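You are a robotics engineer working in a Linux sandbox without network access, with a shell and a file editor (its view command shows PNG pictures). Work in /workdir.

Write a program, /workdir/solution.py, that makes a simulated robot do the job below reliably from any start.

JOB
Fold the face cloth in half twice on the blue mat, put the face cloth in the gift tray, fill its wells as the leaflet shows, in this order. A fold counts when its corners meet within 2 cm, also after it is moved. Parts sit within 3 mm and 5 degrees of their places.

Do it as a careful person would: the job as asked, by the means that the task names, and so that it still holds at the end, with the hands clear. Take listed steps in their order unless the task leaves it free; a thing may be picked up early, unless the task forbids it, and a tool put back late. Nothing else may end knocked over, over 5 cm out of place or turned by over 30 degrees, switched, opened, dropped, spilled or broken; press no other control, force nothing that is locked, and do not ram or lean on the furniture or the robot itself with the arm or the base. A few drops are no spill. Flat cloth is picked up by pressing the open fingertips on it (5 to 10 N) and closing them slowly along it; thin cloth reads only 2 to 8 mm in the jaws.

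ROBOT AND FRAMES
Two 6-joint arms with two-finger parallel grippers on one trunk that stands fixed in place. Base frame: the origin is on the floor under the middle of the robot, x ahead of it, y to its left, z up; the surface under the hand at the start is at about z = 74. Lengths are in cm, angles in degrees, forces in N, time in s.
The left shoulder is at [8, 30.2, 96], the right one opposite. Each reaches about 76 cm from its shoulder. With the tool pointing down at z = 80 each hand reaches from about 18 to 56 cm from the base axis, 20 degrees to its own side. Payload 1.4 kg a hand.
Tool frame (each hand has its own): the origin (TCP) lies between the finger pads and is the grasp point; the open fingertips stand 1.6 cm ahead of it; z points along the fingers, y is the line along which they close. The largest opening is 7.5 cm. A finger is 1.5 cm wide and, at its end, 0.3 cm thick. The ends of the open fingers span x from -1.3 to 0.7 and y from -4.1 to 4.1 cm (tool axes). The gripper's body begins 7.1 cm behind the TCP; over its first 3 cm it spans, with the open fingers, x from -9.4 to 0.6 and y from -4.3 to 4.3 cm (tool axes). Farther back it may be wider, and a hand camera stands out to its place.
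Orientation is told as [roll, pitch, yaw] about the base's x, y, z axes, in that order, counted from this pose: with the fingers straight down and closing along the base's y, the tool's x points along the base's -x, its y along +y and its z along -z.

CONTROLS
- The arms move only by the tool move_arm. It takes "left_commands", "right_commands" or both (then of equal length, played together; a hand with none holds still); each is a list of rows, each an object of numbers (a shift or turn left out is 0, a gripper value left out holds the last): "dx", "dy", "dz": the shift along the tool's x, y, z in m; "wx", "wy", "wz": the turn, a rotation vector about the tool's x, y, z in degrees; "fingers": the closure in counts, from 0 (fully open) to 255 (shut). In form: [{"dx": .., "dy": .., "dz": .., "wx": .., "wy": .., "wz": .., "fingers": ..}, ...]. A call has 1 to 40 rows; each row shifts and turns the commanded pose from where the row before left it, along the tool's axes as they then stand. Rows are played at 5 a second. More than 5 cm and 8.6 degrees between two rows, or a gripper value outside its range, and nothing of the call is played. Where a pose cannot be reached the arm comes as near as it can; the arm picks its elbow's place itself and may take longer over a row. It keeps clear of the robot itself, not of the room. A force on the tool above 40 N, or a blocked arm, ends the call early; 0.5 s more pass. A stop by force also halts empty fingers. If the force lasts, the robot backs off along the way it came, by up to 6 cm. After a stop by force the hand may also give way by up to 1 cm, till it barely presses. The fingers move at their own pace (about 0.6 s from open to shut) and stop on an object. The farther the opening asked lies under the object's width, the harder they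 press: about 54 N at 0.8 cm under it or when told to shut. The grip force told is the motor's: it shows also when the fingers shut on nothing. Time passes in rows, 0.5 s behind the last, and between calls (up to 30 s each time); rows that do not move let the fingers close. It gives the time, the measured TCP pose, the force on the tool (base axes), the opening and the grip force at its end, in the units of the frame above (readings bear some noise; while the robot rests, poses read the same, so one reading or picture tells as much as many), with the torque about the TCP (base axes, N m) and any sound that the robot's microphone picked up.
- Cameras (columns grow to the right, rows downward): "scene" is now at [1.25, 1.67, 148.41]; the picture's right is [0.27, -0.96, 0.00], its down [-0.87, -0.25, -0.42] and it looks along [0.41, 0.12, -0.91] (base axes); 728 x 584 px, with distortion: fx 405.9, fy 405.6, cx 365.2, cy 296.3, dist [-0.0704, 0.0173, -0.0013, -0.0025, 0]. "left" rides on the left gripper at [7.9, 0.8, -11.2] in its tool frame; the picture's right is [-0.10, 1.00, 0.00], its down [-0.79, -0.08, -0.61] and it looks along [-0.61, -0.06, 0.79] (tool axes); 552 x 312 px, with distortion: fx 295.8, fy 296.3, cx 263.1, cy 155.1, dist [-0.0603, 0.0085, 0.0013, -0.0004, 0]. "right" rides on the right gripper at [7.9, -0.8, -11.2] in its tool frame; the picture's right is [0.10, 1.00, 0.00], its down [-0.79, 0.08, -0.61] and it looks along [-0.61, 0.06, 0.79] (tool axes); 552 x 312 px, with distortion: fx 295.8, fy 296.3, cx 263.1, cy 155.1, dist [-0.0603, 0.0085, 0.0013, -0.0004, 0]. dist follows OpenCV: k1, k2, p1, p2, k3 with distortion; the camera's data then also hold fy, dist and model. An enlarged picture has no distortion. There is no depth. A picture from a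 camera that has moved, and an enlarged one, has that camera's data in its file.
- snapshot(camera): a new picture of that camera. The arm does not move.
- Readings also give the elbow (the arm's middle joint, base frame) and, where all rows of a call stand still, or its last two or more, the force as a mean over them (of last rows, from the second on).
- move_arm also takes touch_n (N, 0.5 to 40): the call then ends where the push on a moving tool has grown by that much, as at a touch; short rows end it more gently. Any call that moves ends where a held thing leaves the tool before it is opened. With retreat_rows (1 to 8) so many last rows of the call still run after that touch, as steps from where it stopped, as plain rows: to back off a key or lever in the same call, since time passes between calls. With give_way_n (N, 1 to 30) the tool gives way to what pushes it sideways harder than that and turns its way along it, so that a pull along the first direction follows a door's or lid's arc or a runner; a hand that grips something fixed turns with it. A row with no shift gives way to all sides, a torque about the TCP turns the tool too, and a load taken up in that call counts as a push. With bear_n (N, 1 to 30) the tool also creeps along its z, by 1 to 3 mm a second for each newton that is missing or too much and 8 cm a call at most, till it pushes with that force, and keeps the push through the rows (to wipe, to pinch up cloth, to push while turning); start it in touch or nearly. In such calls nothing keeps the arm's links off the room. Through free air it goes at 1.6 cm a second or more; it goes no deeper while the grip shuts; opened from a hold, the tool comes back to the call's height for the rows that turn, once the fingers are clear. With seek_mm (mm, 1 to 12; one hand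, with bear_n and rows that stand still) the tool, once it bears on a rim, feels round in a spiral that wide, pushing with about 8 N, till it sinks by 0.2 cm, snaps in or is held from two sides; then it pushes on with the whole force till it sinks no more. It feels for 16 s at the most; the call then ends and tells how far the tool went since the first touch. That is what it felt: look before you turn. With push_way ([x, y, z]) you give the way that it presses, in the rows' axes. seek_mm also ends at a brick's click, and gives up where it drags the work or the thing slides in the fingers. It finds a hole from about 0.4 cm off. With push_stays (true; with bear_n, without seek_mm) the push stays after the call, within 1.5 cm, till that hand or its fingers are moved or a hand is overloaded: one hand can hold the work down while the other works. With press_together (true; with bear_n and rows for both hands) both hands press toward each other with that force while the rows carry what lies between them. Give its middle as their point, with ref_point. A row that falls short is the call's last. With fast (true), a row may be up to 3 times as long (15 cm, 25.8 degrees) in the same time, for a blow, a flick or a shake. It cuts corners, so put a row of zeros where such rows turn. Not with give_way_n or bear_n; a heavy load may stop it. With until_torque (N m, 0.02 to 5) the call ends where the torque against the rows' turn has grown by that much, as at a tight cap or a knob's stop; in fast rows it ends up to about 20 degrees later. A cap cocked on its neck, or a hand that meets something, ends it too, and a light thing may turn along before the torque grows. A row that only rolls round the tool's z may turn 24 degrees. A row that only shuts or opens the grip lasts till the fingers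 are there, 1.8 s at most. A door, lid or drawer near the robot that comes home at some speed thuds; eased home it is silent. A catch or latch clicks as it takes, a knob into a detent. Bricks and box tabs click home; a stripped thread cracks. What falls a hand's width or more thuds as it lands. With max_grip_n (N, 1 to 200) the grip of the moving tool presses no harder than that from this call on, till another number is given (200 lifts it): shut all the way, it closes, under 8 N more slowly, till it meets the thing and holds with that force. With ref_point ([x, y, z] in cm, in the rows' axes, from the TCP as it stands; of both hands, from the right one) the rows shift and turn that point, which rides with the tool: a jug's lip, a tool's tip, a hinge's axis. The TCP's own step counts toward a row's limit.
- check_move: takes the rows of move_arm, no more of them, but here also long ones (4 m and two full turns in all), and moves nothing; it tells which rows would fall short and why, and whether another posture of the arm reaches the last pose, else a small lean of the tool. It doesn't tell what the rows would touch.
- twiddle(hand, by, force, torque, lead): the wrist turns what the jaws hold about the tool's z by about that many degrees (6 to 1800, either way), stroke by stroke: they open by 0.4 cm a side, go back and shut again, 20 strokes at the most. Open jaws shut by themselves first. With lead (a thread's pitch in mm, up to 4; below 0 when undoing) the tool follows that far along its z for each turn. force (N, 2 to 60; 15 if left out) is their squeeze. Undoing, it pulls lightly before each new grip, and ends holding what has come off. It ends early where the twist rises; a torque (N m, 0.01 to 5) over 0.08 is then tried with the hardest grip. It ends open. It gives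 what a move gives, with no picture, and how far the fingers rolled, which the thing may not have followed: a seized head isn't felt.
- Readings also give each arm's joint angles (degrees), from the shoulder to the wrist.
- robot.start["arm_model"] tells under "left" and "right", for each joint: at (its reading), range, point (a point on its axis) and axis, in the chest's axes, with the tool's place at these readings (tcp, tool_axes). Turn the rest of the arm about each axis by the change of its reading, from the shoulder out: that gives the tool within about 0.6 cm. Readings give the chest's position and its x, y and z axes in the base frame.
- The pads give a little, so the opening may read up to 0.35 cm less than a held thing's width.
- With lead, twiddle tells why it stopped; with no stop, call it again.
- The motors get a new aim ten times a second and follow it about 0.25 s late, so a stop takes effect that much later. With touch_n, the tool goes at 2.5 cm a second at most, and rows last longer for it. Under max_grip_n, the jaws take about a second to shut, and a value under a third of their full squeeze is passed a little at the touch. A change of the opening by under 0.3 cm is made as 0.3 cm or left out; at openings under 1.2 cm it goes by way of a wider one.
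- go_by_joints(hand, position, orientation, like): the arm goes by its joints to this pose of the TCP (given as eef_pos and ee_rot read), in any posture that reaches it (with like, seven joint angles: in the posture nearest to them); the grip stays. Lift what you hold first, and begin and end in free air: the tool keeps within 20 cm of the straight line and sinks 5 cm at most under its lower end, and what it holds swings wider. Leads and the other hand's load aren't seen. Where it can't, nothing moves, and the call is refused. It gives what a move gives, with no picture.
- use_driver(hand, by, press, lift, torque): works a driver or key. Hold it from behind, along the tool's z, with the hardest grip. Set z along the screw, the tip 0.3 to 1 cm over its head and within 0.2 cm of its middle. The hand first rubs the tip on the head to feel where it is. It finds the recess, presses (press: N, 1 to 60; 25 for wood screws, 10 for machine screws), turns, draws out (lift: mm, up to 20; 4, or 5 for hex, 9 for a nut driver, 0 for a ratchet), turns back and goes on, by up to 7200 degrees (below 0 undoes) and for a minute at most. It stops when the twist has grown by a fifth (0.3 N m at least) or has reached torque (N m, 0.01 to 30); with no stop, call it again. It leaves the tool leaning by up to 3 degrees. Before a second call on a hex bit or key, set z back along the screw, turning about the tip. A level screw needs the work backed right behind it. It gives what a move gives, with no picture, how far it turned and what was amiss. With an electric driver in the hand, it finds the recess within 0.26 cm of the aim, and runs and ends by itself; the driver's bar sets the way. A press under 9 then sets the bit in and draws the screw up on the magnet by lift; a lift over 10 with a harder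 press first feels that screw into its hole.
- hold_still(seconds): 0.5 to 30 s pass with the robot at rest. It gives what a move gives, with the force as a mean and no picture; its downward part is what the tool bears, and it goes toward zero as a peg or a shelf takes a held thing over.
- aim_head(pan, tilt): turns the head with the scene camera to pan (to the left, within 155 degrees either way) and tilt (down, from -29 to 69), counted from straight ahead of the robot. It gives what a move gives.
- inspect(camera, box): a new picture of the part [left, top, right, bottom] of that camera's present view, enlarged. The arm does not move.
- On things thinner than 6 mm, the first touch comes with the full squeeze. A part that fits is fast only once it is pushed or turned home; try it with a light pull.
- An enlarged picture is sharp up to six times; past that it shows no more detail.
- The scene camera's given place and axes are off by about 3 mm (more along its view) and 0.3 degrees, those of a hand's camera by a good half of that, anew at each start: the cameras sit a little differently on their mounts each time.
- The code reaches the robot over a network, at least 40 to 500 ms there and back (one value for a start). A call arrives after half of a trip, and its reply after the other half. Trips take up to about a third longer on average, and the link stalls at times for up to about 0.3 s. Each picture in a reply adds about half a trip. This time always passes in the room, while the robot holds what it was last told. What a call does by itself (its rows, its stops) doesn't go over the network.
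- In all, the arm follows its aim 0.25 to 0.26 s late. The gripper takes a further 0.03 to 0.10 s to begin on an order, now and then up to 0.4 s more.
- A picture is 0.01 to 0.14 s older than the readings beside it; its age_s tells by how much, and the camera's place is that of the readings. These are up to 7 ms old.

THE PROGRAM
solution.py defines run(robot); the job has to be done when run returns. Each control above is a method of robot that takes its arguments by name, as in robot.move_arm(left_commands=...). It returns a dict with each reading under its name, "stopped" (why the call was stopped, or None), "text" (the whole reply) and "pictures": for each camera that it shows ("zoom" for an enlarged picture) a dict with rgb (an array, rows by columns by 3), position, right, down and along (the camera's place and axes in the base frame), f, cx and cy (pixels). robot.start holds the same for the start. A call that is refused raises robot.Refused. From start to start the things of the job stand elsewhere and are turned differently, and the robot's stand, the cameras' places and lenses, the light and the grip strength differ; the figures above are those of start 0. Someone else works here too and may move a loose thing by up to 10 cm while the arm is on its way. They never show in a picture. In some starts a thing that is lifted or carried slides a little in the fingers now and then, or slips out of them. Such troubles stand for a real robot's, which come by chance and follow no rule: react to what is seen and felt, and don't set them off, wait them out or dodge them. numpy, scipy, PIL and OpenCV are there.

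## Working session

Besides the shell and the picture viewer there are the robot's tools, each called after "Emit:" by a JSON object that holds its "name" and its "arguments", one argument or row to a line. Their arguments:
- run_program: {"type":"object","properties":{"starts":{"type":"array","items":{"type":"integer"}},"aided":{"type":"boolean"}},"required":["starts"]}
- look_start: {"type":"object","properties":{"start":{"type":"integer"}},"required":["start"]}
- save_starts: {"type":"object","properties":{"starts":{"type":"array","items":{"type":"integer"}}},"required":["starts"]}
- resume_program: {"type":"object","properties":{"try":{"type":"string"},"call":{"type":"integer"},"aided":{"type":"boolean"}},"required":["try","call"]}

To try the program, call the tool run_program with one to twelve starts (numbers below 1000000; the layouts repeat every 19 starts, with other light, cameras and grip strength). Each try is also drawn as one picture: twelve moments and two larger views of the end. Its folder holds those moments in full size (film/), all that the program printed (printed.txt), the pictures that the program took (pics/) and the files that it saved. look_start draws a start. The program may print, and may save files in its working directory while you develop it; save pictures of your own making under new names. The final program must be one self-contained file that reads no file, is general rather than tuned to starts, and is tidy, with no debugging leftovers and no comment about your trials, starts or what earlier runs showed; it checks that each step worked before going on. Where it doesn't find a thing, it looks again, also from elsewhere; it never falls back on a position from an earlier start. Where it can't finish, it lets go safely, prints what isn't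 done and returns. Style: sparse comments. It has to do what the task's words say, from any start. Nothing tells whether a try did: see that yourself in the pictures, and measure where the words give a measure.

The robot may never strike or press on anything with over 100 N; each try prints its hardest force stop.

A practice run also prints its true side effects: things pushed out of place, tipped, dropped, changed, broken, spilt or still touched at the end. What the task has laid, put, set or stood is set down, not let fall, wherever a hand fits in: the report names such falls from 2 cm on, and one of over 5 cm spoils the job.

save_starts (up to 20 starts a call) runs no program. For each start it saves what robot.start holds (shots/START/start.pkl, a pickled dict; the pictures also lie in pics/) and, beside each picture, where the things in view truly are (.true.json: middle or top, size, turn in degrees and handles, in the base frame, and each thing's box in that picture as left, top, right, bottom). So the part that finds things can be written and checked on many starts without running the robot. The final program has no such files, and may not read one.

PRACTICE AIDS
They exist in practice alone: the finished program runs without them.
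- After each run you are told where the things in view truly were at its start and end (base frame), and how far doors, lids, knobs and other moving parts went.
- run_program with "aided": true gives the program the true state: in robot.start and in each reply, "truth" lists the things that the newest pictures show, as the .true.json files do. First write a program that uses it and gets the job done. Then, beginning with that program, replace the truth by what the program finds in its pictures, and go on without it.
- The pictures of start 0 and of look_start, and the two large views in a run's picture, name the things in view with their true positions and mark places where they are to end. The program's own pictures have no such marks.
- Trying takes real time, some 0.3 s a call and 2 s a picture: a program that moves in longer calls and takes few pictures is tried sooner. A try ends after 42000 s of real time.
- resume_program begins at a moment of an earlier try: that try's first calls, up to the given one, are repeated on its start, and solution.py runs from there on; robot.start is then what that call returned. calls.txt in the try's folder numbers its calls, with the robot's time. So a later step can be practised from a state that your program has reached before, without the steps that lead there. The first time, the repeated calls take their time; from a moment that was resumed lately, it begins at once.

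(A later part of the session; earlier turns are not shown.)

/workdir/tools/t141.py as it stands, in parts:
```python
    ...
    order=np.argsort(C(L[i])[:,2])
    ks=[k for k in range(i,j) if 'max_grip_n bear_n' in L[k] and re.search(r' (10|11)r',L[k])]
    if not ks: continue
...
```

```bash
cd /workdir && cat tools/t141.py | head -40; for s in 492 488 496 487; do echo "=== $s"; awk '/== fold_twice/{f=1} f{print} /== to_tray/{exit}' data/r049_$s/log.txt | grep -v "wood\|tray_moved\|quad\|unmoved" | sed 's/^ *[0-9]*\/ *[0-9]* *//; s/max_grip_n/G/; s/ e\[[^]]*\]//' | cut -c1-150 | grep -v "^7r\|^> pinch"; done
```

```text
"""last ridge pinch: openings through the transfer against the change of the bottom corner"""
import sys,re,glob,pickle,numpy as np
sys.path.insert(0,'/workdir/tools')
from t76 import load,mx
np.set_printoptions(precision=1,suppress=True,linewidth=250,floatmode='fixed',sign=' ')
C=lambda l:np.array(eval(re.search(r'\[\[[-\d.,\[\]]+\]\]',l)[0]))
P=lambda l:np.array(re.search(r' [lr]\[([-\d. ]+)\] e',l)[1].split(),float)
out=[]
for r in sorted(sum((glob.glob('/workdir/data/r%s*'%n) for n in sys.argv[1:]),[])):
    L=open(r+'/log.txt').read().split('\n')
    try: o,m,t,side,x=load(r)
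    except Exception: continue
    i=[k for k,l in enumerate(L) if '== fold_twice' in l][0];j=[k for k,l in enumerate(L) if '== to_tray' in l][0]
    order=np.argsort(C(L[i])[:,2])
    ks=[k for k in range(i,j) if 'max_grip_n bear_n' in L[k] and re.search(r' (10|11)r',L[k])]
    if not ks: continue
    k=ks[-1];rows=[l for l in L[k:j] if ' e[' in l]
    os=[float(re.search(r' o(\d\.\d+)',l)[1]) for l in rows[:5]]
    rise=(C(L[k])-C(L[k-1]))[order[0],2];hang=[l for l in rows if P(l)[2]>88][0]
    d=(t-m)[1:]
    out.append((np.linalg.norm(d.mean(0)),'%s side %2d n%d open %s held %s rise %.1f hang %s  bottom %s  rest %.1f  mat %.1f tray %.1f %s'%(r[-7:],side,len(ks),' '.join('%.2f'%v for v in os),x.split()[4] if 'held' in x else '',rise,(C(hang)[order,2]-P(hang)[2])[[0,3]],-d.mean(0),abs(d-d.mean(0)).max(),mx(m),mx(t),x.split()[:3])))
for v,s in sorted(out): print('%.1f'%v,s)
=== 492
== fold_twice [[27.9,10.7,76.7],[28.4,10.2,74.4],[28.2,9.4,75.2],[28.1,10.1,75.8]] o0.26 t77.0 1 1-0(0.5 -0.5) 2-1(-0.1 -0.8) 3-0(0.2 -0.6) 3-2(-0.2 0
1r  l[-8.7 59.1 98.7] Fz-0 o7.48 [[27.9,10.7,76.7],[28.4,10.2,74.4],[28.2,9.4,75.2],[28.1,10.1,75.8]] o0.26 t77.0
44r  l[32.1 13.5 81.3] Fz2 o7.48 [[27.9,10.7,76.7],[28.4,10.2,74.4],[28.2,9.4,75.2],[28.1,10.1,75.8]] o0.26 t77.0
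1r  l[32.1 13.3 78.5] Fz2 o7.48 [[27.9,10.6,76.6],[28.4,10.2,74.4],[28.2,9.4,75.2],[28.1,10.1,75.8]] o0.26 t77.0
1r  l[32.2 13.7 77.9] Fz2 o7.48 [[27.9,10.6,76.6],[28.4,10.2,74.4],[28.3,9.4,75.2],[28.2,10.2,75.8]] o0.26 t77.1
10r G bear_n stopped in row 6 (left hand): the held thing left the tool; the commanded pose is now the measured one l[32.5 14.  76.9] Fz6 o2.67 [[28.7
TEXT time: 244.3 | left_eef_pos: [32.58, 12.08, 77.06] | left_ee_rot: [5.2, -1.3, -140.4] | left_force: [-1.9, -0.5, 5.7] | left_mean force: [-1.69, -
1r  l[32.6 14.  77. ] Fz4 o1.19 [[28.5,11.1,77.6],[28.6,9.7,74.4],[29.0,9.0,75.6],[29.0,9.9,76.5]] o0.20 t78.3
1r  l[32.6 14.1 78.2] Fz-2 o1.18 [[28.5,11.2,78.8],[28.7,10.0,74.7],[30.3,8.9,77.3],[28.9,10.0,77.5]] o0.20 t79.5
< pinch 1.19
## over left 2 0 held 1.18 40
1r  l[32.3 13.7 78.5] Fz-2 o1.18 [[28.2,10.9,79.2],[28.6,9.6,74.7],[30.0,8.6,77.6],[28.7,9.6,77.9]] o0.19 t79.9
1r  l[32.3 13.6 78.7] Fz-2 o1.18 [[28.3,10.9,79.4],[28.7,9.4,74.8],[30.0,8.5,77.8],[28.7,9.6,78.0]] o0.19 t80.0
2r  l[32.2 13.6 77.3] Fz4 o1.18 [[28.2,10.9,78.1],[28.3,9.7,74.4],[30.1,8.6,76.7],[28.7,9.6,76.9]] o0.19 t78.7
5r bear_n  l[32.3 13.6 77.1] Fz4 o1.18 [[28.3,10.8,77.8],[28.3,9.7,74.4],[30.1,8.7,76.7],[28.7,9.7,76.9]] o0.20 t78.5
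8r bear_n  l[32.6 13.4 77. ] Fz6 o7.48 [[28.3,10.8,76.5],[28.4,10.5,74.4],[29.0,9.2,75.2],[28.3,10.3,75.7]] o0.25 t77.1
4r  l[31.8 14.  83.9] Fz-2 o7.50 [[28.1,10.8,76.3],[28.3,10.5,74.3],[28.9,9.2,75.1],[28.2,10.3,75.6]] o0.26 t77.1
2r  l[31.8 13.9 78.1] Fz3 o7.50 [[28.1,10.8,76.3],[28.3,10.5,74.3],[28.9,9.2,75.1],[28.2,10.3,75.6]] o0.26 t77.1
1r  l[32.1 13.7 77.8] Fz2 o7.50 [[28.3,10.6,76.3],[28.5,10.3,74.3],[29.0,9.0,75.1],[28.3,10.1,75.6]] o0.26 t77.1
1r  l[32.2 13.6 77.8] Fz-2 o7.50 [[28.3,10.5,76.2],[28.5,10.3,74.3],[29.1,9.0,75.1],[28.4,10.0,75.6]] o0.26 t77.1
1r  l[32.3 13.6 77.9] Fz-2 o7.50 [[28.4,10.4,76.2],[28.6,10.2,74.3],[29.1,8.9,75.1],[28.4,10.0,75.6]] o0.26 t77.1
10r G bear_n  l[32.7 13.6 76.7] Fz12 o1.37 [[29.4,10.5,78.1],[28.8,10.0,75.5],[29.9,8.9,76.8],[29.6,10.1,77.5]] o0.18 t78.4
1r  l[32.6 13.6 77.8] Fz-2 o1.36 [[29.2,10.4,79.1],[28.5,10.2,75.5],[29.7,8.8,77.6],[29.4,10.1,78.5]] o0.18 t79.4
< pinch 1.37
12r  l[37.  17.6 92.8] Fz-3 o1.34 [[33.5,14.3,92.1],[33.9,15.2,87.9],[34.3,13.0,90.1],[33.7,14.1,91.4]] o0.16 t94.7
1r  l[37.1 17.6 93.7] Fz-2 o1.34 [[33.6,14.3,92.7],[34.2,15.3,88.5],[34.5,13.1,90.7],[33.9,14.1,92.0]] o0.16 t95.7
15r  l[26.1 -1.5 94.4] Fz-2 o1.27 [[28.3,-6.0,95.8],[27.0,-6.5,89.1],[30.1,-6.6,92.8],[28.6,-6.2,95.0]] o0.16 t95.9
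13r  l[29.9 -7.2 79.4] Fz2 o1.26 [[32.2,-11.7,80.8],[29.8,-11.4,74.8],[34.0,-12.2,77.8],[32.5,-11.8,79.9]] o0.19 t80.9
## over left 2 0 held 1.26 122
1r  l[29.9 -7.1 79.4] Fz1 o1.26 [[32.3,-11.6,80.7],[29.8,-11.4,74.8],[34.0,-12.1,77.8],[32.5,-11.8,79.8]] o0.18 t80.9
1r  l[29.3 -7.5 79.2] Fz2 o1.26 [[32.0,-11.8,80.5],[29.2,-11.1,74.8],[33.7,-12.2,77.6],[32.2,-12.1,79.6]] o0.18 t80.7
2r  l[29.2 -7.4 78.1] Fz7 o1.25 [[31.8,-11.7,79.3],[29.0,-10.9,74.8],[33.5,-12.1,76.5],[32.0,-11.9,78.4]] o0.18 t79.5
5r bear_n  l[29.2 -7.4 78.1] Fz7 o1.25 [[31.8,-11.7,79.3],[29.0,-10.9,74.8],[33.5,-12.1,76.6],[32.0,-11.9,78.4]] o0.18 t79.6
8r bear_n  l[28.9 -7.7 77.6] Fz4 o7.43 [[32.0,-11.9,78.0],[29.0,-10.8,74.8],[33.2,-12.1,76.3],[32.4,-12.0,77.4]] o0.22 t78.3
4r  l[29.2 -7.4 84.2] Fz-1 o7.45 [[32.4,-12.0,78.4],[29.2,-10.8,74.8],[33.6,-12.0,76.6],[32.8,-12.0,77.8]] o0.22 t78.9
> back_off
1r  l[29.2 -7.3 84.3] Fz-1 o3.95 [[32.4,-12.0,78.4],[29.2,-10.8,74.8],[33.6,-12.0,76.6],[32.8,-12.0,77.8]] o0.22 t78.9
1r  l[29.2 -7.3 86.1] Fz-2 o3.95 [[32.4,-12.0,78.4],[29.2,-10.8,74.8],[33.6,-12.0,76.6],[32.8,-12.0,77.8]] o0.22 t78.9
37r  l[-8.4 59.8 98.8] Fz2 o3.95 [[32.4,-12.0,78.4],[29.2,-10.8,74.8],[33.6,-12.0,76.6],[32.8,-12.0,77.8]] o0.22 t78.9
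== to_tray [[32.4,-12.0,78.4],[29.2,-10.8,74.8],[33.6,-12.0,76.6],[32.8,-12.0,77.8]] o0.22 t78.9 1 1-0(-3.3 0.9) 2-1(4.5 -0.8) 3-0(0.4 0.0) 3-2(-0.8 -
=== 488
== fold_twice [[30.3,-3.9,76.8],[30.4,-3.8,74.3],[30.4,-4.7,74.9],[30.2,-4.1,75.6]] o0.27 t77.0 1 1-0(0.1 0.1) 2-1(0.1 -0.9) 3-0(-0.1 -0.2) 3-2(-0.3 0
1r  r[ 26.1 -43.9  97.9] Fz2 o7.47 [[30.3,-3.9,76.8],[30.4,-3.8,74.3],[30.4,-4.7,74.9],[30.2,-4.1,75.6]] o0.27 t77.0
16r  r[34.2 -1.3 81. ] Fz0 o7.47 [[30.3,-3.9,76.8],[30.4,-3.8,74.3],[30.4,-4.7,74.9],[30.2,-4.1,75.6]] o0.27 t77.0
1r  r[34.4 -1.1 78.4] Fz2 o7.47 [[30.3,-3.9,76.8],[30.4,-3.8,74.3],[30.4,-4.7,74.9],[30.2,-4.1,75.6]] o0.27 t77.0
1r  r[34.2 -1.3 78. ] Fz0 o7.47 [[30.3,-3.9,76.7],[30.4,-3.8,74.3],[30.4,-4.7,74.9],[30.2,-4.1,75.6]] o0.27 t77.0
10r G bear_n  r[34.  -1.2 76.6] Fz10 o1.29 [[30.5,-3.7,78.0],[30.4,-4.7,74.5],[30.5,-4.7,76.8],[30.8,-4.0,77.4]] o0.19 t78.2
1r  r[34.  -1.3 77.3] Fz-0 o1.29 [[30.5,-3.7,78.3],[30.4,-4.7,74.6],[30.3,-4.7,77.2],[30.7,-4.0,77.8]] o0.19 t78.6
< pinch 1.29
## over right 0 0 held 1.29 34
1r  r[34.3 -1.4 77.8] Fz-2 o1.29 [[30.8,-3.8,78.7],[30.6,-4.6,74.7],[30.5,-4.7,77.7],[30.9,-4.1,78.2]] o0.19 t79.1
1r  r[34.5 -1.4 78.7] Fz-2 o1.29 [[31.0,-3.8,79.6],[30.8,-4.5,75.2],[30.7,-4.7,78.5],[31.1,-4.1,79.0]] o0.19 t79.9
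2r  r[34.4 -1.3 77.6] Fz2 o1.29 [[31.0,-3.9,78.6],[30.8,-4.6,74.6],[30.8,-4.7,77.6],[31.2,-4.1,78.1]] o0.19 t79.0
5r bear_n  r[34.4 -1.4 77. ] Fz4 o1.26 [[31.0,-3.9,78.1],[30.8,-4.7,74.4],[30.8,-4.8,77.1],[31.2,-4.2,77.6]] o0.19 t78.4
8r bear_n  r[34.5 -1.6 76.8] Fz6 o7.44 [[30.6,-4.1,76.2],[30.4,-3.9,74.3],[30.9,-5.2,74.9],[30.5,-4.3,75.6]] o0.25 t77.0
4r  r[34.4 -1.2 83.7] Fz-0 o7.47 [[30.6,-4.4,76.1],[30.4,-4.0,74.3],[30.9,-5.3,74.9],[30.5,-4.5,75.5]] o0.26 t76.9
2r  r[34.4 -1.  77.8] Fz1 o7.47 [[30.6,-4.4,76.1],[30.4,-4.0,74.3],[30.9,-5.3,74.9],[30.5,-4.5,75.5]] o0.26 t77.0
1r  r[34.4 -1.2 77.8] Fz1 o7.47 [[30.6,-4.4,76.1],[30.3,-4.0,74.3],[30.9,-5.3,74.9],[30.5,-4.5,75.5]] o0.26 t77.0
1r  r[34.2 -1.2 77.9] Fz0 o7.47 [[30.6,-4.5,76.1],[30.3,-4.1,74.3],[30.9,-5.4,74.9],[30.5,-4.6,75.5]] o0.26 t77.0
1r  r[34.3 -1.3 78.1] Fz1 o7.47 [[30.6,-4.5,76.1],[30.3,-4.1,74.3],[30.9,-5.4,74.9],[30.5,-4.6,75.5]] o0.26 t77.0
10r G bear_n stopped in row 6 (right hand): the held thing left the tool; the commanded pose is now the measured one r[34.  -1.2 76.9] Fz4 o2.66 [[30.
TEXT time: 321.1 | left_eef_pos: [-8.3, 59.04, 99.46] | left_ee_rot: [0.0, -1.0, 119.6] | left_force: [-0.8, -0.2, 0.2] | left_mean force: [-0.15, 0.1
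1r  r[33.9 -1.1 76.9] Fz4 o1.37 [[30.7,-4.4,78.0],[30.9,-5.0,75.1],[30.7,-5.3,76.7],[30.7,-4.5,77.4]] o0.19 t78.3
1r  r[33.8 -1.1 77.8] Fz-1 o1.33 [[30.7,-4.4,78.8],[29.8,-3.4,75.8],[30.6,-5.3,77.5],[30.7,-4.5,78.2]] o0.19 t79.1
< pinch 1.37
12r  r[39.4  2.4 93.1] Fz-0 o1.33 [[35.8,-0.9,91.9],[36.5,0.5,88.2],[36.1,-1.5,90.4],[36.1,-1.0,91.4]] o0.16 t95.4
1r  r[39.5  2.3 93.6] Fz-0 o1.33 [[35.9,-1.0,92.3],[36.6,0.5,88.5],[36.2,-1.5,90.8],[36.2,-1.0,91.8]] o0.16 t95.9
19r  r[ 29.7 -29.   94.3] Fz1 o1.26 [[26.7,-25.9,95.3],[27.3,-25.6,89.8],[25.6,-26.0,93.7],[26.3,-26.1,94.7]] o0.15 t95.6
13r  r[ 25.2 -23.9  79.1] Fz2 o1.26 [[22.5,-20.9,80.1],[22.7,-21.0,75.0],[21.4,-21.0,78.5],[22.1,-21.1,79.5]] o0.18 t80.4
## over right 0 0 held 1.26 312
1r  r[ 25.2 -23.9  79.1] Fz1 o1.26 [[22.5,-20.9,80.1],[22.7,-21.0,75.0],[21.4,-21.0,78.5],[22.1,-21.1,79.5]] o0.18 t80.4
1r  r[ 24.9 -23.7  79.1] Fz1 o1.26 [[22.4,-20.7,80.1],[22.2,-21.3,74.8],[21.3,-20.7,78.5],[22.0,-20.9,79.5]] o0.18 t80.4
2r  r[ 24.9 -23.6  77.8] Fz7 o1.26 [[22.4,-20.6,78.8],[21.8,-21.5,74.8],[21.2,-20.7,77.3],[22.0,-20.8,78.3]] o0.18 t79.1
5r bear_n  r[ 24.8 -23.6  77.8] Fz6 o1.26 [[22.4,-20.6,78.8],[21.8,-21.5,74.8],[21.2,-20.7,77.3],[22.0,-20.8,78.3]] o0.18 t79.1
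8r bear_n  r[ 24.7 -23.4  77.4] Fz6 o7.47 [[22.4,-20.0,77.0],[22.5,-22.2,74.8],[21.8,-20.2,75.7],[22.3,-20.1,76.3]] o0.24 t77.6
4r  r[ 24.7 -23.6  84.5] Fz-2 o7.47 [[21.9,-19.8,76.5],[22.4,-22.3,74.8],[21.6,-20.1,75.3],[22.0,-19.9,75.9]] o0.25 t78.1
> back_off
1r  r[ 24.8 -23.6  84.6] Fz-1 o4.00 [[21.9,-19.8,76.5],[22.4,-22.3,74.8],[21.6,-20.1,75.3],[22.0,-19.9,75.9]] o0.25 t78.1
1r  r[ 25.  -23.7  86.1] Fz-2 o4.00 [[21.9,-19.8,76.5],[22.4,-22.3,74.8],[21.6,-20.1,75.3],[22.0,-19.9,75.9]] o0.25 t78.1
8r  r[ 25.8 -43.8  98. ] Fz-1 o4.00 [[21.9,-19.8,76.5],[22.4,-22.3,74.8],[21.6,-20.1,75.3],[22.0,-19.9,75.9]] o0.25 t78.1
== to_tray [[21.9,-19.8,76.5],[22.4,-22.3,74.8],[21.6,-20.1,75.3],[22.0,-19.9,75.9]] o0.25 t78.1 1 1-0(1.0 -2.4) 2-1(-1.2 2.0) 3-0(0.1 -0.1) 3-2(0.4 0
=== 496
== fold_twice [[28.8,15.4,77.2],[28.7,14.8,74.3],[29.0,13.4,74.9],[28.3,13.8,75.5]] o0.26 t77.2 1 1-0(-0.1 -0.6) 2-1(0.3 -1.4) 3-0(-0.5 -1.6) 3-2(-0.7
1r  l[-8.7 59.6 99.3] Fz1 o7.51 [[28.8,15.4,77.2],[28.7,14.8,74.3],[29.0,13.4,74.9],[28.3,13.8,75.5]] o0.26 t77.2
22r  l[31.2 17.2 80.5] Fz1 o7.51 [[28.8,15.4,77.2],[28.7,14.8,74.3],[29.0,13.4,74.9],[28.3,13.8,75.5]] o0.26 t77.2
1r  l[31.5 17.2 77.8] Fz1 o7.51 [[28.8,15.4,77.2],[28.7,14.8,74.3],[29.0,13.4,74.9],[28.3,13.8,75.5]] o0.26 t77.2
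1r  l[31.8 17.4 78. ] Fz0 o7.51 [[28.8,15.4,77.2],[28.7,14.8,74.3],[29.0,13.4,74.9],[28.3,13.8,75.5]] o0.26 t77.2
10r G bear_n  l[31.2 17.1 76.3] Fz11 o1.19 [[28.1,14.5,77.4],[27.8,13.9,74.4],[28.2,13.6,76.6],[28.3,13.7,77.4]] o0.19 t78.2
1r  l[31.4 17.2 77.2] Fz-1 o1.15 [[28.3,14.8,78.0],[28.4,14.1,74.4],[28.2,14.1,77.1],[28.4,14.0,77.9]] o0.20 t79.1
< pinch 1.19
## over left 0 -15 held 1.15 48
1r  l[32.1 17.7 78.1] Fz-2 o1.15 [[28.9,15.3,78.6],[29.7,14.4,74.3],[28.9,14.5,77.8],[29.0,14.4,78.5]] o0.19 t80.1
1r  l[32.  17.6 78.7] Fz0 o1.15 [[28.9,15.1,79.3],[29.7,14.3,74.3],[28.8,14.3,78.5],[29.0,14.3,79.2]] o0.19 t80.6
2r  l[32.  17.7 77.3] Fz2 o1.15 [[28.8,15.2,78.0],[29.6,14.2,74.4],[28.8,14.4,77.1],[29.0,14.4,77.9]] o0.20 t79.2
5r bear_n  l[32.  17.7 76.7] Fz4 o1.15 [[28.8,15.2,77.5],[29.5,14.2,74.4],[28.8,14.4,76.7],[28.9,14.4,77.4]] o0.20 t78.6
8r bear_n  l[31.9 17.3 76.5] Fz6 o7.49 [[28.2,15.1,76.8],[28.5,15.1,74.4],[28.8,13.6,75.2],[28.3,13.8,75.9]] o0.26 t77.1
4r  l[31.9 17.7 83.7] Fz-2 o7.51 [[28.3,14.8,76.6],[28.4,15.1,74.4],[28.8,13.6,74.9],[28.3,13.7,75.7]] o0.27 t77.2
2r  l[31.9 17.8 77.6] Fz1 o7.51 [[28.2,14.9,76.6],[28.4,15.1,74.4],[28.8,13.6,74.9],[28.3,13.7,75.7]] o0.27 t77.2
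1r  l[31.7 17.7 77.8] Fz-3 o7.51 [[28.3,14.8,76.6],[28.4,15.1,74.4],[28.8,13.6,74.9],[28.3,13.7,75.7]] o0.27 t77.2
1r  l[31.7 17.5 78. ] Fz-1 o7.51 [[28.3,14.8,76.6],[28.4,15.1,74.4],[28.8,13.6,74.9],[28.3,13.7,75.7]] o0.27 t77.2
10r G bear_n  l[30.8 17.3 76.2] Fz10 o1.42 [[27.3,15.3,77.6],[28.2,13.9,74.3],[28.0,13.6,77.2],[27.5,14.1,77.5]] o0.19 t78.4
1r  l[30.8 17.3 76.2] Fz11 o1.42 [[27.3,15.3,77.6],[28.2,13.9,74.3],[28.0,13.6,77.2],[27.5,14.1,77.5]] o0.19 t78.4
1r  l[31.4 17.5 77. ] Fz-2 o1.40 [[27.9,15.5,78.2],[29.1,14.1,74.4],[28.6,13.8,77.8],[28.1,14.3,78.0]] o0.19 t79.2
< pinch 1.42
12r  l[36.4 22.7 93.2] Fz-2 o1.40 [[32.8,20.5,94.2],[34.2,19.5,89.7],[33.5,18.9,93.8],[33.0,19.4,94.0]] o0.16 t95.7
1r  l[36.6 22.8 93.8] Fz-1 o1.40 [[33.0,20.6,95.0],[34.3,19.5,90.4],[33.7,18.9,94.5],[33.2,19.4,94.7]] o0.16 t96.2
15r  l[28.   2.8 94.4] Fz0 o1.40 [[24.4,0.6,95.3],[25.7,-0.4,90.8],[25.3,-1.1,94.9],[24.7,-0.6,95.1]] o0.16 t96.5
13r  l[23.7 -2.5 79.3] Fz0 o1.40 [[20.3,-4.6,80.2],[23.1,-6.0,75.4],[21.1,-6.3,79.8],[20.6,-5.8,80.0]] o0.17 t81.4
## over left 0 -15 held 1.40 51
1r  l[23.7 -2.5 79.3] Fz1 o1.40 [[20.3,-4.6,80.2],[23.1,-6.0,75.3],[21.1,-6.2,79.8],[20.6,-5.7,79.9]] o0.18 t81.3
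1r  l[23.7 -2.6 79.2] Fz-1 o1.40 [[20.3,-4.8,80.0],[23.1,-6.0,75.1],[21.1,-6.4,79.6],[20.6,-5.9,79.8]] o0.18 t81.2
2r  l[23.8 -2.7 77.9] Fz2 o1.40 [[20.4,-4.9,78.8],[23.8,-6.2,75.5],[21.2,-6.6,78.4],[20.7,-6.1,78.6]] o0.19 t79.9
5r bear_n  l[23.8 -2.8 77.4] Fz5 o1.39 [[20.3,-5.0,78.4],[23.3,-6.2,75.1],[21.2,-6.7,78.0],[20.6,-6.2,78.2]] o0.19 t79.5
8r bear_n  l[23.9 -3.2 76.8] Fz7 o7.43 [[20.6,-5.9,77.1],[23.2,-6.0,74.8],[21.4,-7.2,76.4],[20.9,-7.0,76.8]] o0.25 t77.9
4r  l[23.5 -2.5 84.1] Fz-2 o7.45 [[20.7,-6.0,77.1],[23.2,-5.9,74.8],[21.5,-7.2,76.3],[20.9,-7.1,76.7]] o0.26 t78.1
> back_off
1r  l[23.5 -2.5 84.1] Fz-1 o3.96 [[20.7,-6.0,77.1],[23.2,-5.9,74.8],[21.5,-7.2,76.3],[20.9,-7.1,76.7]] o0.26 t78.1
1r  l[23.7 -2.6 86. ] Fz-1 o3.96 [[20.7,-6.0,77.1],[23.2,-5.9,74.8],[21.5,-7.2,76.3],[20.9,-7.1,76.7]] o0.26 t78.1
35r  l[-8.6 59.8 99.5] Fz-2 o3.96 [[20.7,-6.0,77.1],[23.2,-5.9,74.8],[21.5,-7.2,76.3],[20.9,-7.1,76.7]] o0.26 t78.1
== to_tray [[20.7,-6.0,77.1],[23.2,-5.9,74.8],[21.5,-7.2,76.3],[20.9,-7.1,76.7]] o0.26 t78.1 1 1-0(2.5 -0.0) 2-1(-1.8 -1.2) 3-0(0.1 -1.1) 3-2(-0.6 0.1
=== 487
== fold_twice [[31.9,13.5,76.1],[31.7,13.5,74.3],[31.8,12.1,74.7],[32.5,12.4,75.5]] o0.27 t77.0 1 1-0(-0.2 0.0) 2-1(-0.0 -1.4) 3-0(0.5 -1.1) 3-2(0.7 0
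1r  l[-8.4 59.2 98.8] Fz-1 o7.47 [[31.9,13.5,76.1],[31.7,13.5,74.3],[31.8,12.1,74.7],[32.5,12.4,75.5]] o0.27 t77.0
22r  l[35.5 16.3 81.1] Fz1 o7.47 [[31.9,13.5,76.1],[31.7,13.5,74.3],[31.8,12.1,74.7],[32.5,12.4,75.5]] o0.27 t77.0
1r  l[35.7 16.3 78.5] Fz1 o7.47 [[31.9,13.5,76.1],[31.7,13.5,74.3],[31.8,12.1,74.7],[32.5,12.4,75.5]] o0.27 t77.0
1r  l[35.7 16.6 78. ] Fz1 o7.47 [[31.9,13.5,76.1],[31.7,13.5,74.3],[31.8,12.1,74.7],[32.5,12.4,75.5]] o0.27 t77.0
1r  l[35.8 16.6 77.9] Fz-1 o7.47 [[31.9,13.5,76.2],[31.7,13.5,74.3],[31.8,12.1,74.7],[32.5,12.5,75.5]] o0.27 t77.0
1r  l[35.9 16.6 78. ] Fz-0 o7.47 [[31.9,13.5,76.1],[31.7,13.5,74.3],[31.8,12.1,74.7],[32.5,12.4,75.5]] o0.27 t77.0
10r G bear_n  l[35.6 16.4 76.3] Fz10 o1.08 [[32.3,13.3,77.7],[31.8,12.3,74.3],[32.1,11.4,75.6],[33.8,12.8,77.8]] o0.20 t78.2
1r  l[35.6 16.5 77.4] Fz-0 o1.08 [[32.3,13.4,78.5],[32.2,12.3,74.6],[32.2,11.5,75.9],[33.8,12.9,78.6]] o0.20 t79.1
< pinch 1.08
## over left 0 0 held 1.08 55
1r  l[36.  16.7 78.2] Fz-2 o1.08 [[32.6,13.6,79.3],[32.4,12.5,75.6],[32.4,11.7,76.7],[34.1,13.1,79.4]] o0.20 t79.9
1r  l[35.9 16.7 78.6] Fz-2 o1.08 [[32.6,13.5,79.7],[32.3,12.6,75.9],[32.4,11.7,77.0],[34.1,13.1,79.8]] o0.20 t80.3
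2r  l[36.1 16.7 77.4] Fz3 o1.08 [[32.8,13.5,78.5],[33.0,12.2,74.4],[32.5,11.7,76.1],[34.2,13.0,78.6]] o0.21 t79.1
5r bear_n  l[36.1 16.6 76.8] Fz4 o1.08 [[32.8,13.4,78.0],[32.9,12.1,74.3],[32.5,11.6,75.7],[34.3,13.0,78.1]] o0.21 t78.6
8r bear_n  l[36.4 16.4 76.4] Fz6 o7.50 [[31.9,13.8,77.1],[31.2,13.3,74.4],[31.9,12.2,74.8],[32.8,12.9,77.0]] o0.25 t78.0
4r  l[35.6 16.6 83.9] Fz-2 o7.50 [[32.3,13.5,77.2],[31.0,13.3,74.3],[31.8,12.2,74.8],[32.9,12.7,76.9]] o0.26 t78.2
2r  l[35.6 16.7 78. ] Fz2 o7.50 [[32.3,13.5,77.2],[31.0,13.3,74.3],[31.8,12.2,74.8],[32.9,12.7,76.9]] o0.26 t78.2
1r  l[35.7 16.6 77.9] Fz1 o7.50 [[32.3,13.5,77.2],[31.0,13.3,74.3],[31.8,12.2,74.8],[32.9,12.7,76.9]] o0.26 t78.2
1r  l[35.9 16.6 77.9] Fz1 o7.50 [[32.3,13.5,77.2],[31.0,13.3,74.3],[31.8,12.2,74.8],[32.9,12.7,76.9]] o0.26 t78.2
10r G bear_n  l[34.9 16.9 76.2] Fz11 o1.30 [[30.9,14.5,78.1],[32.8,12.5,74.9],[31.8,12.2,77.1],[32.3,13.4,78.4]] o0.19 t79.2
1r  l[35.5 16.7 77.3] Fz-2 o1.30 [[31.4,14.3,79.0],[33.4,12.3,75.5],[32.3,12.1,78.1],[32.7,13.3,79.4]] o0.19 t80.2
< pinch 1.3
## over left 0 0 held 1.30 55
1r  l[36.3 16.6 78.3] Fz-2 o1.30 [[32.2,14.1,79.9],[34.6,12.0,76.5],[33.1,11.9,79.0],[33.5,13.2,80.4]] o0.19 t81.2
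1r  l[36.1 16.6 78.7] Fz-2 o1.30 [[31.9,14.2,80.4],[34.4,12.1,76.9],[32.9,11.9,79.4],[33.3,13.2,80.8]] o0.19 t81.6
2r  l[36.2 16.6 77.5] Fz1 o1.30 [[32.1,14.1,79.2],[34.8,12.1,75.8],[33.0,11.9,78.3],[33.5,13.2,79.7]] o0.20 t80.5
5r bear_n  l[36.3 16.5 76.8] Fz2 o1.30 [[32.2,14.1,78.5],[34.9,12.1,75.2],[33.2,11.8,77.6],[33.6,13.1,78.9]] o0.20 t79.8
8r bear_n  l[36.8 16.1 76.4] Fz5 o7.44 [[32.4,13.5,77.4],[32.4,12.6,74.4],[33.2,11.8,76.5],[33.3,12.8,77.9]] o0.25 t78.9
4r  l[35.6 16.7 83.8] Fz-2 o7.47 [[32.9,13.2,77.7],[31.8,12.8,74.4],[33.5,11.6,76.7],[33.8,12.5,78.0]] o0.25 t79.1
2r  l[35.5 16.8 77.9] Fz1 o7.47 [[32.9,13.2,77.7],[31.8,12.8,74.4],[33.5,11.6,76.7],[33.8,12.5,78.0]] o0.25 t79.1
1r  l[35.8 16.7 77.9] Fz1 o7.47 [[32.9,13.2,77.7],[31.8,12.8,74.4],[33.5,11.6,76.7],[33.8,12.5,78.0]] o0.25 t79.1
1r  l[35.9 16.7 78. ] Fz-1 o7.47 [[32.9,13.2,77.7],[31.8,12.8,74.4],[33.5,11.6,76.7],[33.8,12.5,78.0]] o0.25 t79.1
10r G bear_n  l[34.7 16.9 76.1] Fz10 o1.40 [[30.8,14.8,79.1],[32.2,12.5,76.0],[32.1,12.5,78.7],[32.0,13.9,79.6]] o0.19 t80.4
1r  l[35.3 16.7 77.1] Fz-1 o1.36 [[31.3,14.7,79.9],[32.2,12.5,76.8],[32.5,12.4,79.6],[32.5,13.7,80.5]] o0.18 t81.3
< pinch 1.4
12r  l[39.9 22.4 93.4] Fz-3 o1.36 [[35.4,20.1,96.0],[36.9,17.7,92.7],[36.7,17.8,95.7],[36.6,19.1,96.7]] o0.15 t97.5
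1r  l[40.  22.3 94. ] Fz-2 o1.36 [[35.5,20.0,96.8],[36.9,17.6,93.4],[36.8,17.7,96.4],[36.8,19.1,97.4]] o0.15 t98.2
14r  l[39.2  1.8 94.8] Fz-1 o1.36 [[34.7,0.1,97.5],[35.9,-2.4,94.0],[35.8,-2.3,97.0],[36.0,-1.0,98.1]] o0.15 t98.9
13r  l[34.7 -3.7 79.7] Fz1 o1.36 [[30.6,-5.2,82.3],[31.9,-7.8,78.8],[31.7,-7.7,81.8],[31.9,-6.4,82.9]] o0.16 t83.7
## over left 0 0 held 1.36 49
1r  l[34.7 -3.7 79.6] Fz0 o1.36 [[30.5,-5.3,82.2],[31.9,-7.8,78.7],[31.7,-7.7,81.7],[31.8,-6.4,82.8]] o0.16 t83.7
1r  l[34.3 -3.4 79. ] Fz1 o1.36 [[30.2,-4.9,81.6],[31.5,-7.5,78.1],[31.3,-7.4,81.1],[31.5,-6.1,82.2]] o0.16 t83.0
2r  l[34.4 -3.5 77.9] Fz1 o1.36 [[30.3,-5.0,80.5],[31.2,-7.2,77.1],[31.4,-7.4,80.0],[31.6,-6.1,81.1]] o0.17 t81.9
5r bear_n  l[34.3 -3.5 77.3] Fz3 o1.36 [[30.3,-5.0,79.9],[31.1,-7.3,76.8],[31.4,-7.5,79.4],[31.6,-6.2,80.5]] o0.17 t81.4
8r bear_n  l[34.6 -3.9 76.6] Fz7 o7.50 [[30.9,-6.4,77.8],[31.9,-7.8,76.4],[32.1,-8.4,77.7],[32.0,-7.5,78.3]] o0.24 t79.5
5r  l[33.9 -3.2 84.2] Fz-2 o7.50 [[31.0,-6.5,76.5],[30.8,-7.9,74.8],[32.4,-8.7,76.1],[31.9,-7.6,76.6]] o0.26 t78.6
> back_off
1r  l[33.9 -3.1 84.2] Fz-2 o4.00 [[31.0,-6.5,76.5],[30.8,-7.9,74.8],[32.4,-8.7,76.1],[31.9,-7.6,76.6]] o0.26 t78.6
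1r  l[33.8 -3.2 85.9] Fz-1 o4.00 [[31.0,-6.5,76.5],[30.8,-7.9,74.8],[32.4,-8.7,76.1],[31.9,-7.6,76.6]] o0.26 t78.6
33r  l[-8.5 60.  99. ] Fz-1 o4.00 [[31.0,-6.5,76.5],[30.8,-7.9,74.8],[32.4,-8.7,76.1],[31.9,-7.6,76.6]] o0.26 t78.6
== to_tray [[31.0,-6.5,76.5],[30.8,-7.9,74.8],[32.4,-8.7,76.1],[31.9,-7.6,76.6]] o0.26 t78.6 1 1-0(-0.4 -1.3) 2-1(1.4 -1.1) 3-0(0.7 -1.2) 3-2(-0.3 1.2
```

```bash
cd /workdir; sed -n 1,304p src/f_goods.py | grep -n "def \|^class "; sed -n '/^def free_fit/,/^def [a-z_]*(/p;/^def seek_good/,/^def [a-z_]*(/p' src/f_goods.py; grep -n "^COARSE\|^FINE" src/*.py
```

```text
6:class Good:
9:    def __init__(self, name, size, handle, cue, rests, word_height=0.0):
15:    def rim(self, radius, z, below, above):
21:    def barrel(self, radius, low, high, colours):
28:    def cone(self, foot, top, low, high):
30:        def normal(a):
38:    def disc(self, radius, z, colours):
42:    def line(self, a, b, one, other):
47:    def block(self, half, lift, colours):
60:    def done(self):
69:    def extent(self, direction):
73:    def odds(self, rest):
77:    def levelled(self, R):
86:def make_goods():
117:class Sight:
120:    def __init__(self, view, mat, near, hidden=None, floor=0.0, faint=0.035, sharpest=22.0):
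141:    def soften(self, image, blur):
144:    def get(self, names, blur):
153:    def ink(self, found):
160:    def reads_upside_down(self, found):
163:    def score(self, good, places, axes, blur):
189:def climb(score, x, spread, blurs, count=160):
202:class Found:
205:    def __init__(self, good, p, R, score=0.0):
208:    def solid(self):
211:    def flipped(self):
216:def turns_left(R):
221:def seated(good, tray):
225:def free_fit(sight, found, axes, spread, blurs):
227:    def poses(x):
231:    def score(x, blur):
237:class Ground:
241:    def __init__(self, board, tray, cloth_packed):
250:    def cells(self, points):
253:    def under(self, points, heights):
257:    def rest(self, good, rest, x):
273:def settle_fit(sight, good, rest, x, ground, spread, blurs):
274:    def score(x, blur):
282:def refit(sight, found, ground, spread, blurs):
287:def seek_good(sight, good, ground, area):
def free_fit(sight, found, axes, spread, blurs):
    """The pose nearby that fits best, shifted along and turned about these axes by about that spread."""
    def poses(x):
        x = x * spread
        return found.p + x[:, :3] @ axes.T, from_rotvec(x[:, 3:] @ axes.T) @ found.R

    def score(x, blur):
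        return sight.score(found.good, *poses(x), blur) - 0.01 * (np.sqrt(1 + dot(x, x)) - 1)
    x, value = climb(score, np.zeros(6), np.ones(6), blurs)
    return Found(found.good, *(a[0] for a in poses(x[None])), value)


class Ground:
    """How high above the mat the things are on which a good may lie."""
    CELL, LOW = 0.1, np.array([0.0, -70.0])

    def __init__(self, board, tray, cloth_packed):
        compartment = tray.HEIGHT + 0.4 if cloth_packed else tray.FLOOR
        parts = [(board, board.OUTLINE, board.HEIGHT), (tray, tray.OUTLINE, tray.HEIGHT), (tray, tray.INLAY, tray.FOAM),
                 (tray, rectangle((9.5, 9.5), tray.COMPARTMENT[:2]), compartment)]
        self.exact = np.zeros((1700, 900), np.float32)
        for thing, outline, height in parts + [(tray, well, tray.FLOOR) for well in tray.WELLS.values()]:
            cv2.fillConvexPoly(self.exact, self.cells(thing.world(at(outline, 0))), height)
        self.least, self.most = cv2.erode(self.exact, np.ones((7, 7))), cv2.dilate(self.exact, np.ones((7, 7)))

    def cells(self, points):
        return np.round((points[..., :2] - self.LOW) / self.CELL).clip(0, [899, 1699]).astype(np.int32)

    def under(self, points, heights):
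        cells = self.cells(points)
        return heights[cells[..., 1], cells[..., 0]]

    def rest(self, good, rest, x):
        """Poses from rows of (x, y, yaw, two tilts), let down on the ground, and how unlikely each is."""
        places, axes, tilt = at(x[:, :2], MAT_Z), from_rotvec(x[:, 2:3] * UP) @ rest, at(x[:, 3:], 0)
        low = self.under(places, self.least)
        uneven = self.under(good.hull @ axes.swapaxes(1, 2) + places[:, None], self.most).max(1) > low
        axes = from_rotvec(tilt * uneven[:, None]) @ axes
        hull = good.hull @ axes.swapaxes(1, 2)
        heights = self.under(hull + places[:, None], self.exact)
        on_low = low - hull[..., 2].min(1)
        on_high = np.where(heights > low[:, None], heights - hull[..., 2], 0).max(1)
        gap = np.minimum(abs(on_low - on_high), np.linalg.norm(tilt, axis=1) / 10 + (on_high > on_low))
        gap *= uneven & (self.under(places, self.most) == low)
        places[:, 2] += np.maximum(on_low, on_high)
        return places, axes, 0.08 * gap + (1e-3 if good.round else 3e-3) * np.linalg.norm(tilt, axis=1)


def settle_fit(sight, good, rest, x, ground, spread, blurs):
def seek_good(sight, good, ground, area):
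    """The likeliest pose of a good within that outline."""
    cue = sight.get(good.cue, 0.9) - 0.7 * sight.get(good.cue, 3.0)
    rows, cols = np.nonzero((cue == ndi.maximum_filter(cue, int(3 * sight.scale))) & (cue > 0.03) & (sight.open > 0))
    peaks = sight.view.on_level(np.c_[cols, rows], MAT_Z + 2.8)[np.argsort(-cue[rows, cols])]
    seeds, steps = [], np.arange(-1.8, 1.9, 0.6)
    for peak in peaks[outside_by(area, peaks) < 0][:5]:
        for k, rest in enumerate(good.rests):
            upright = abs(rest[2, 2]) > 0.9
            yaws = [0] if good.round and upright else np.arange(0, 180 if good.name == 'soap' or upright else 360, 15)
            x = grid(peak[0] + steps, peak[1] + steps, yaws, [0], [0])
            value = sight.score(good, *ground.rest(good, rest, x)[:2], 0.3)
            seeds.append((value.max(), k, x[value.argmax()]))
    seeds.sort(key=lambda seed: -seed[0])
    seeds = [seed for seed in seeds if seed[1] == 0][:2] + [seed for seed in seeds if seed[1] > 0][:3]
    found = [settle_fit(sight, good, good.rests[k], x, ground, (0.4, 0.4, 7, 10, 10), (0.25, 0.2, 0.15, 0.12, 0.08, 0.08))
             for _, k, x in seeds]
    return max(found, key=lambda one: one.score, default=None)
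src/f_goods.py:3:COARSE, FINE = (0.35, 0.3), (0.2, 0.15, 0.12, 0.1, 0.08, 0.06, 0.06, 0.05)
```

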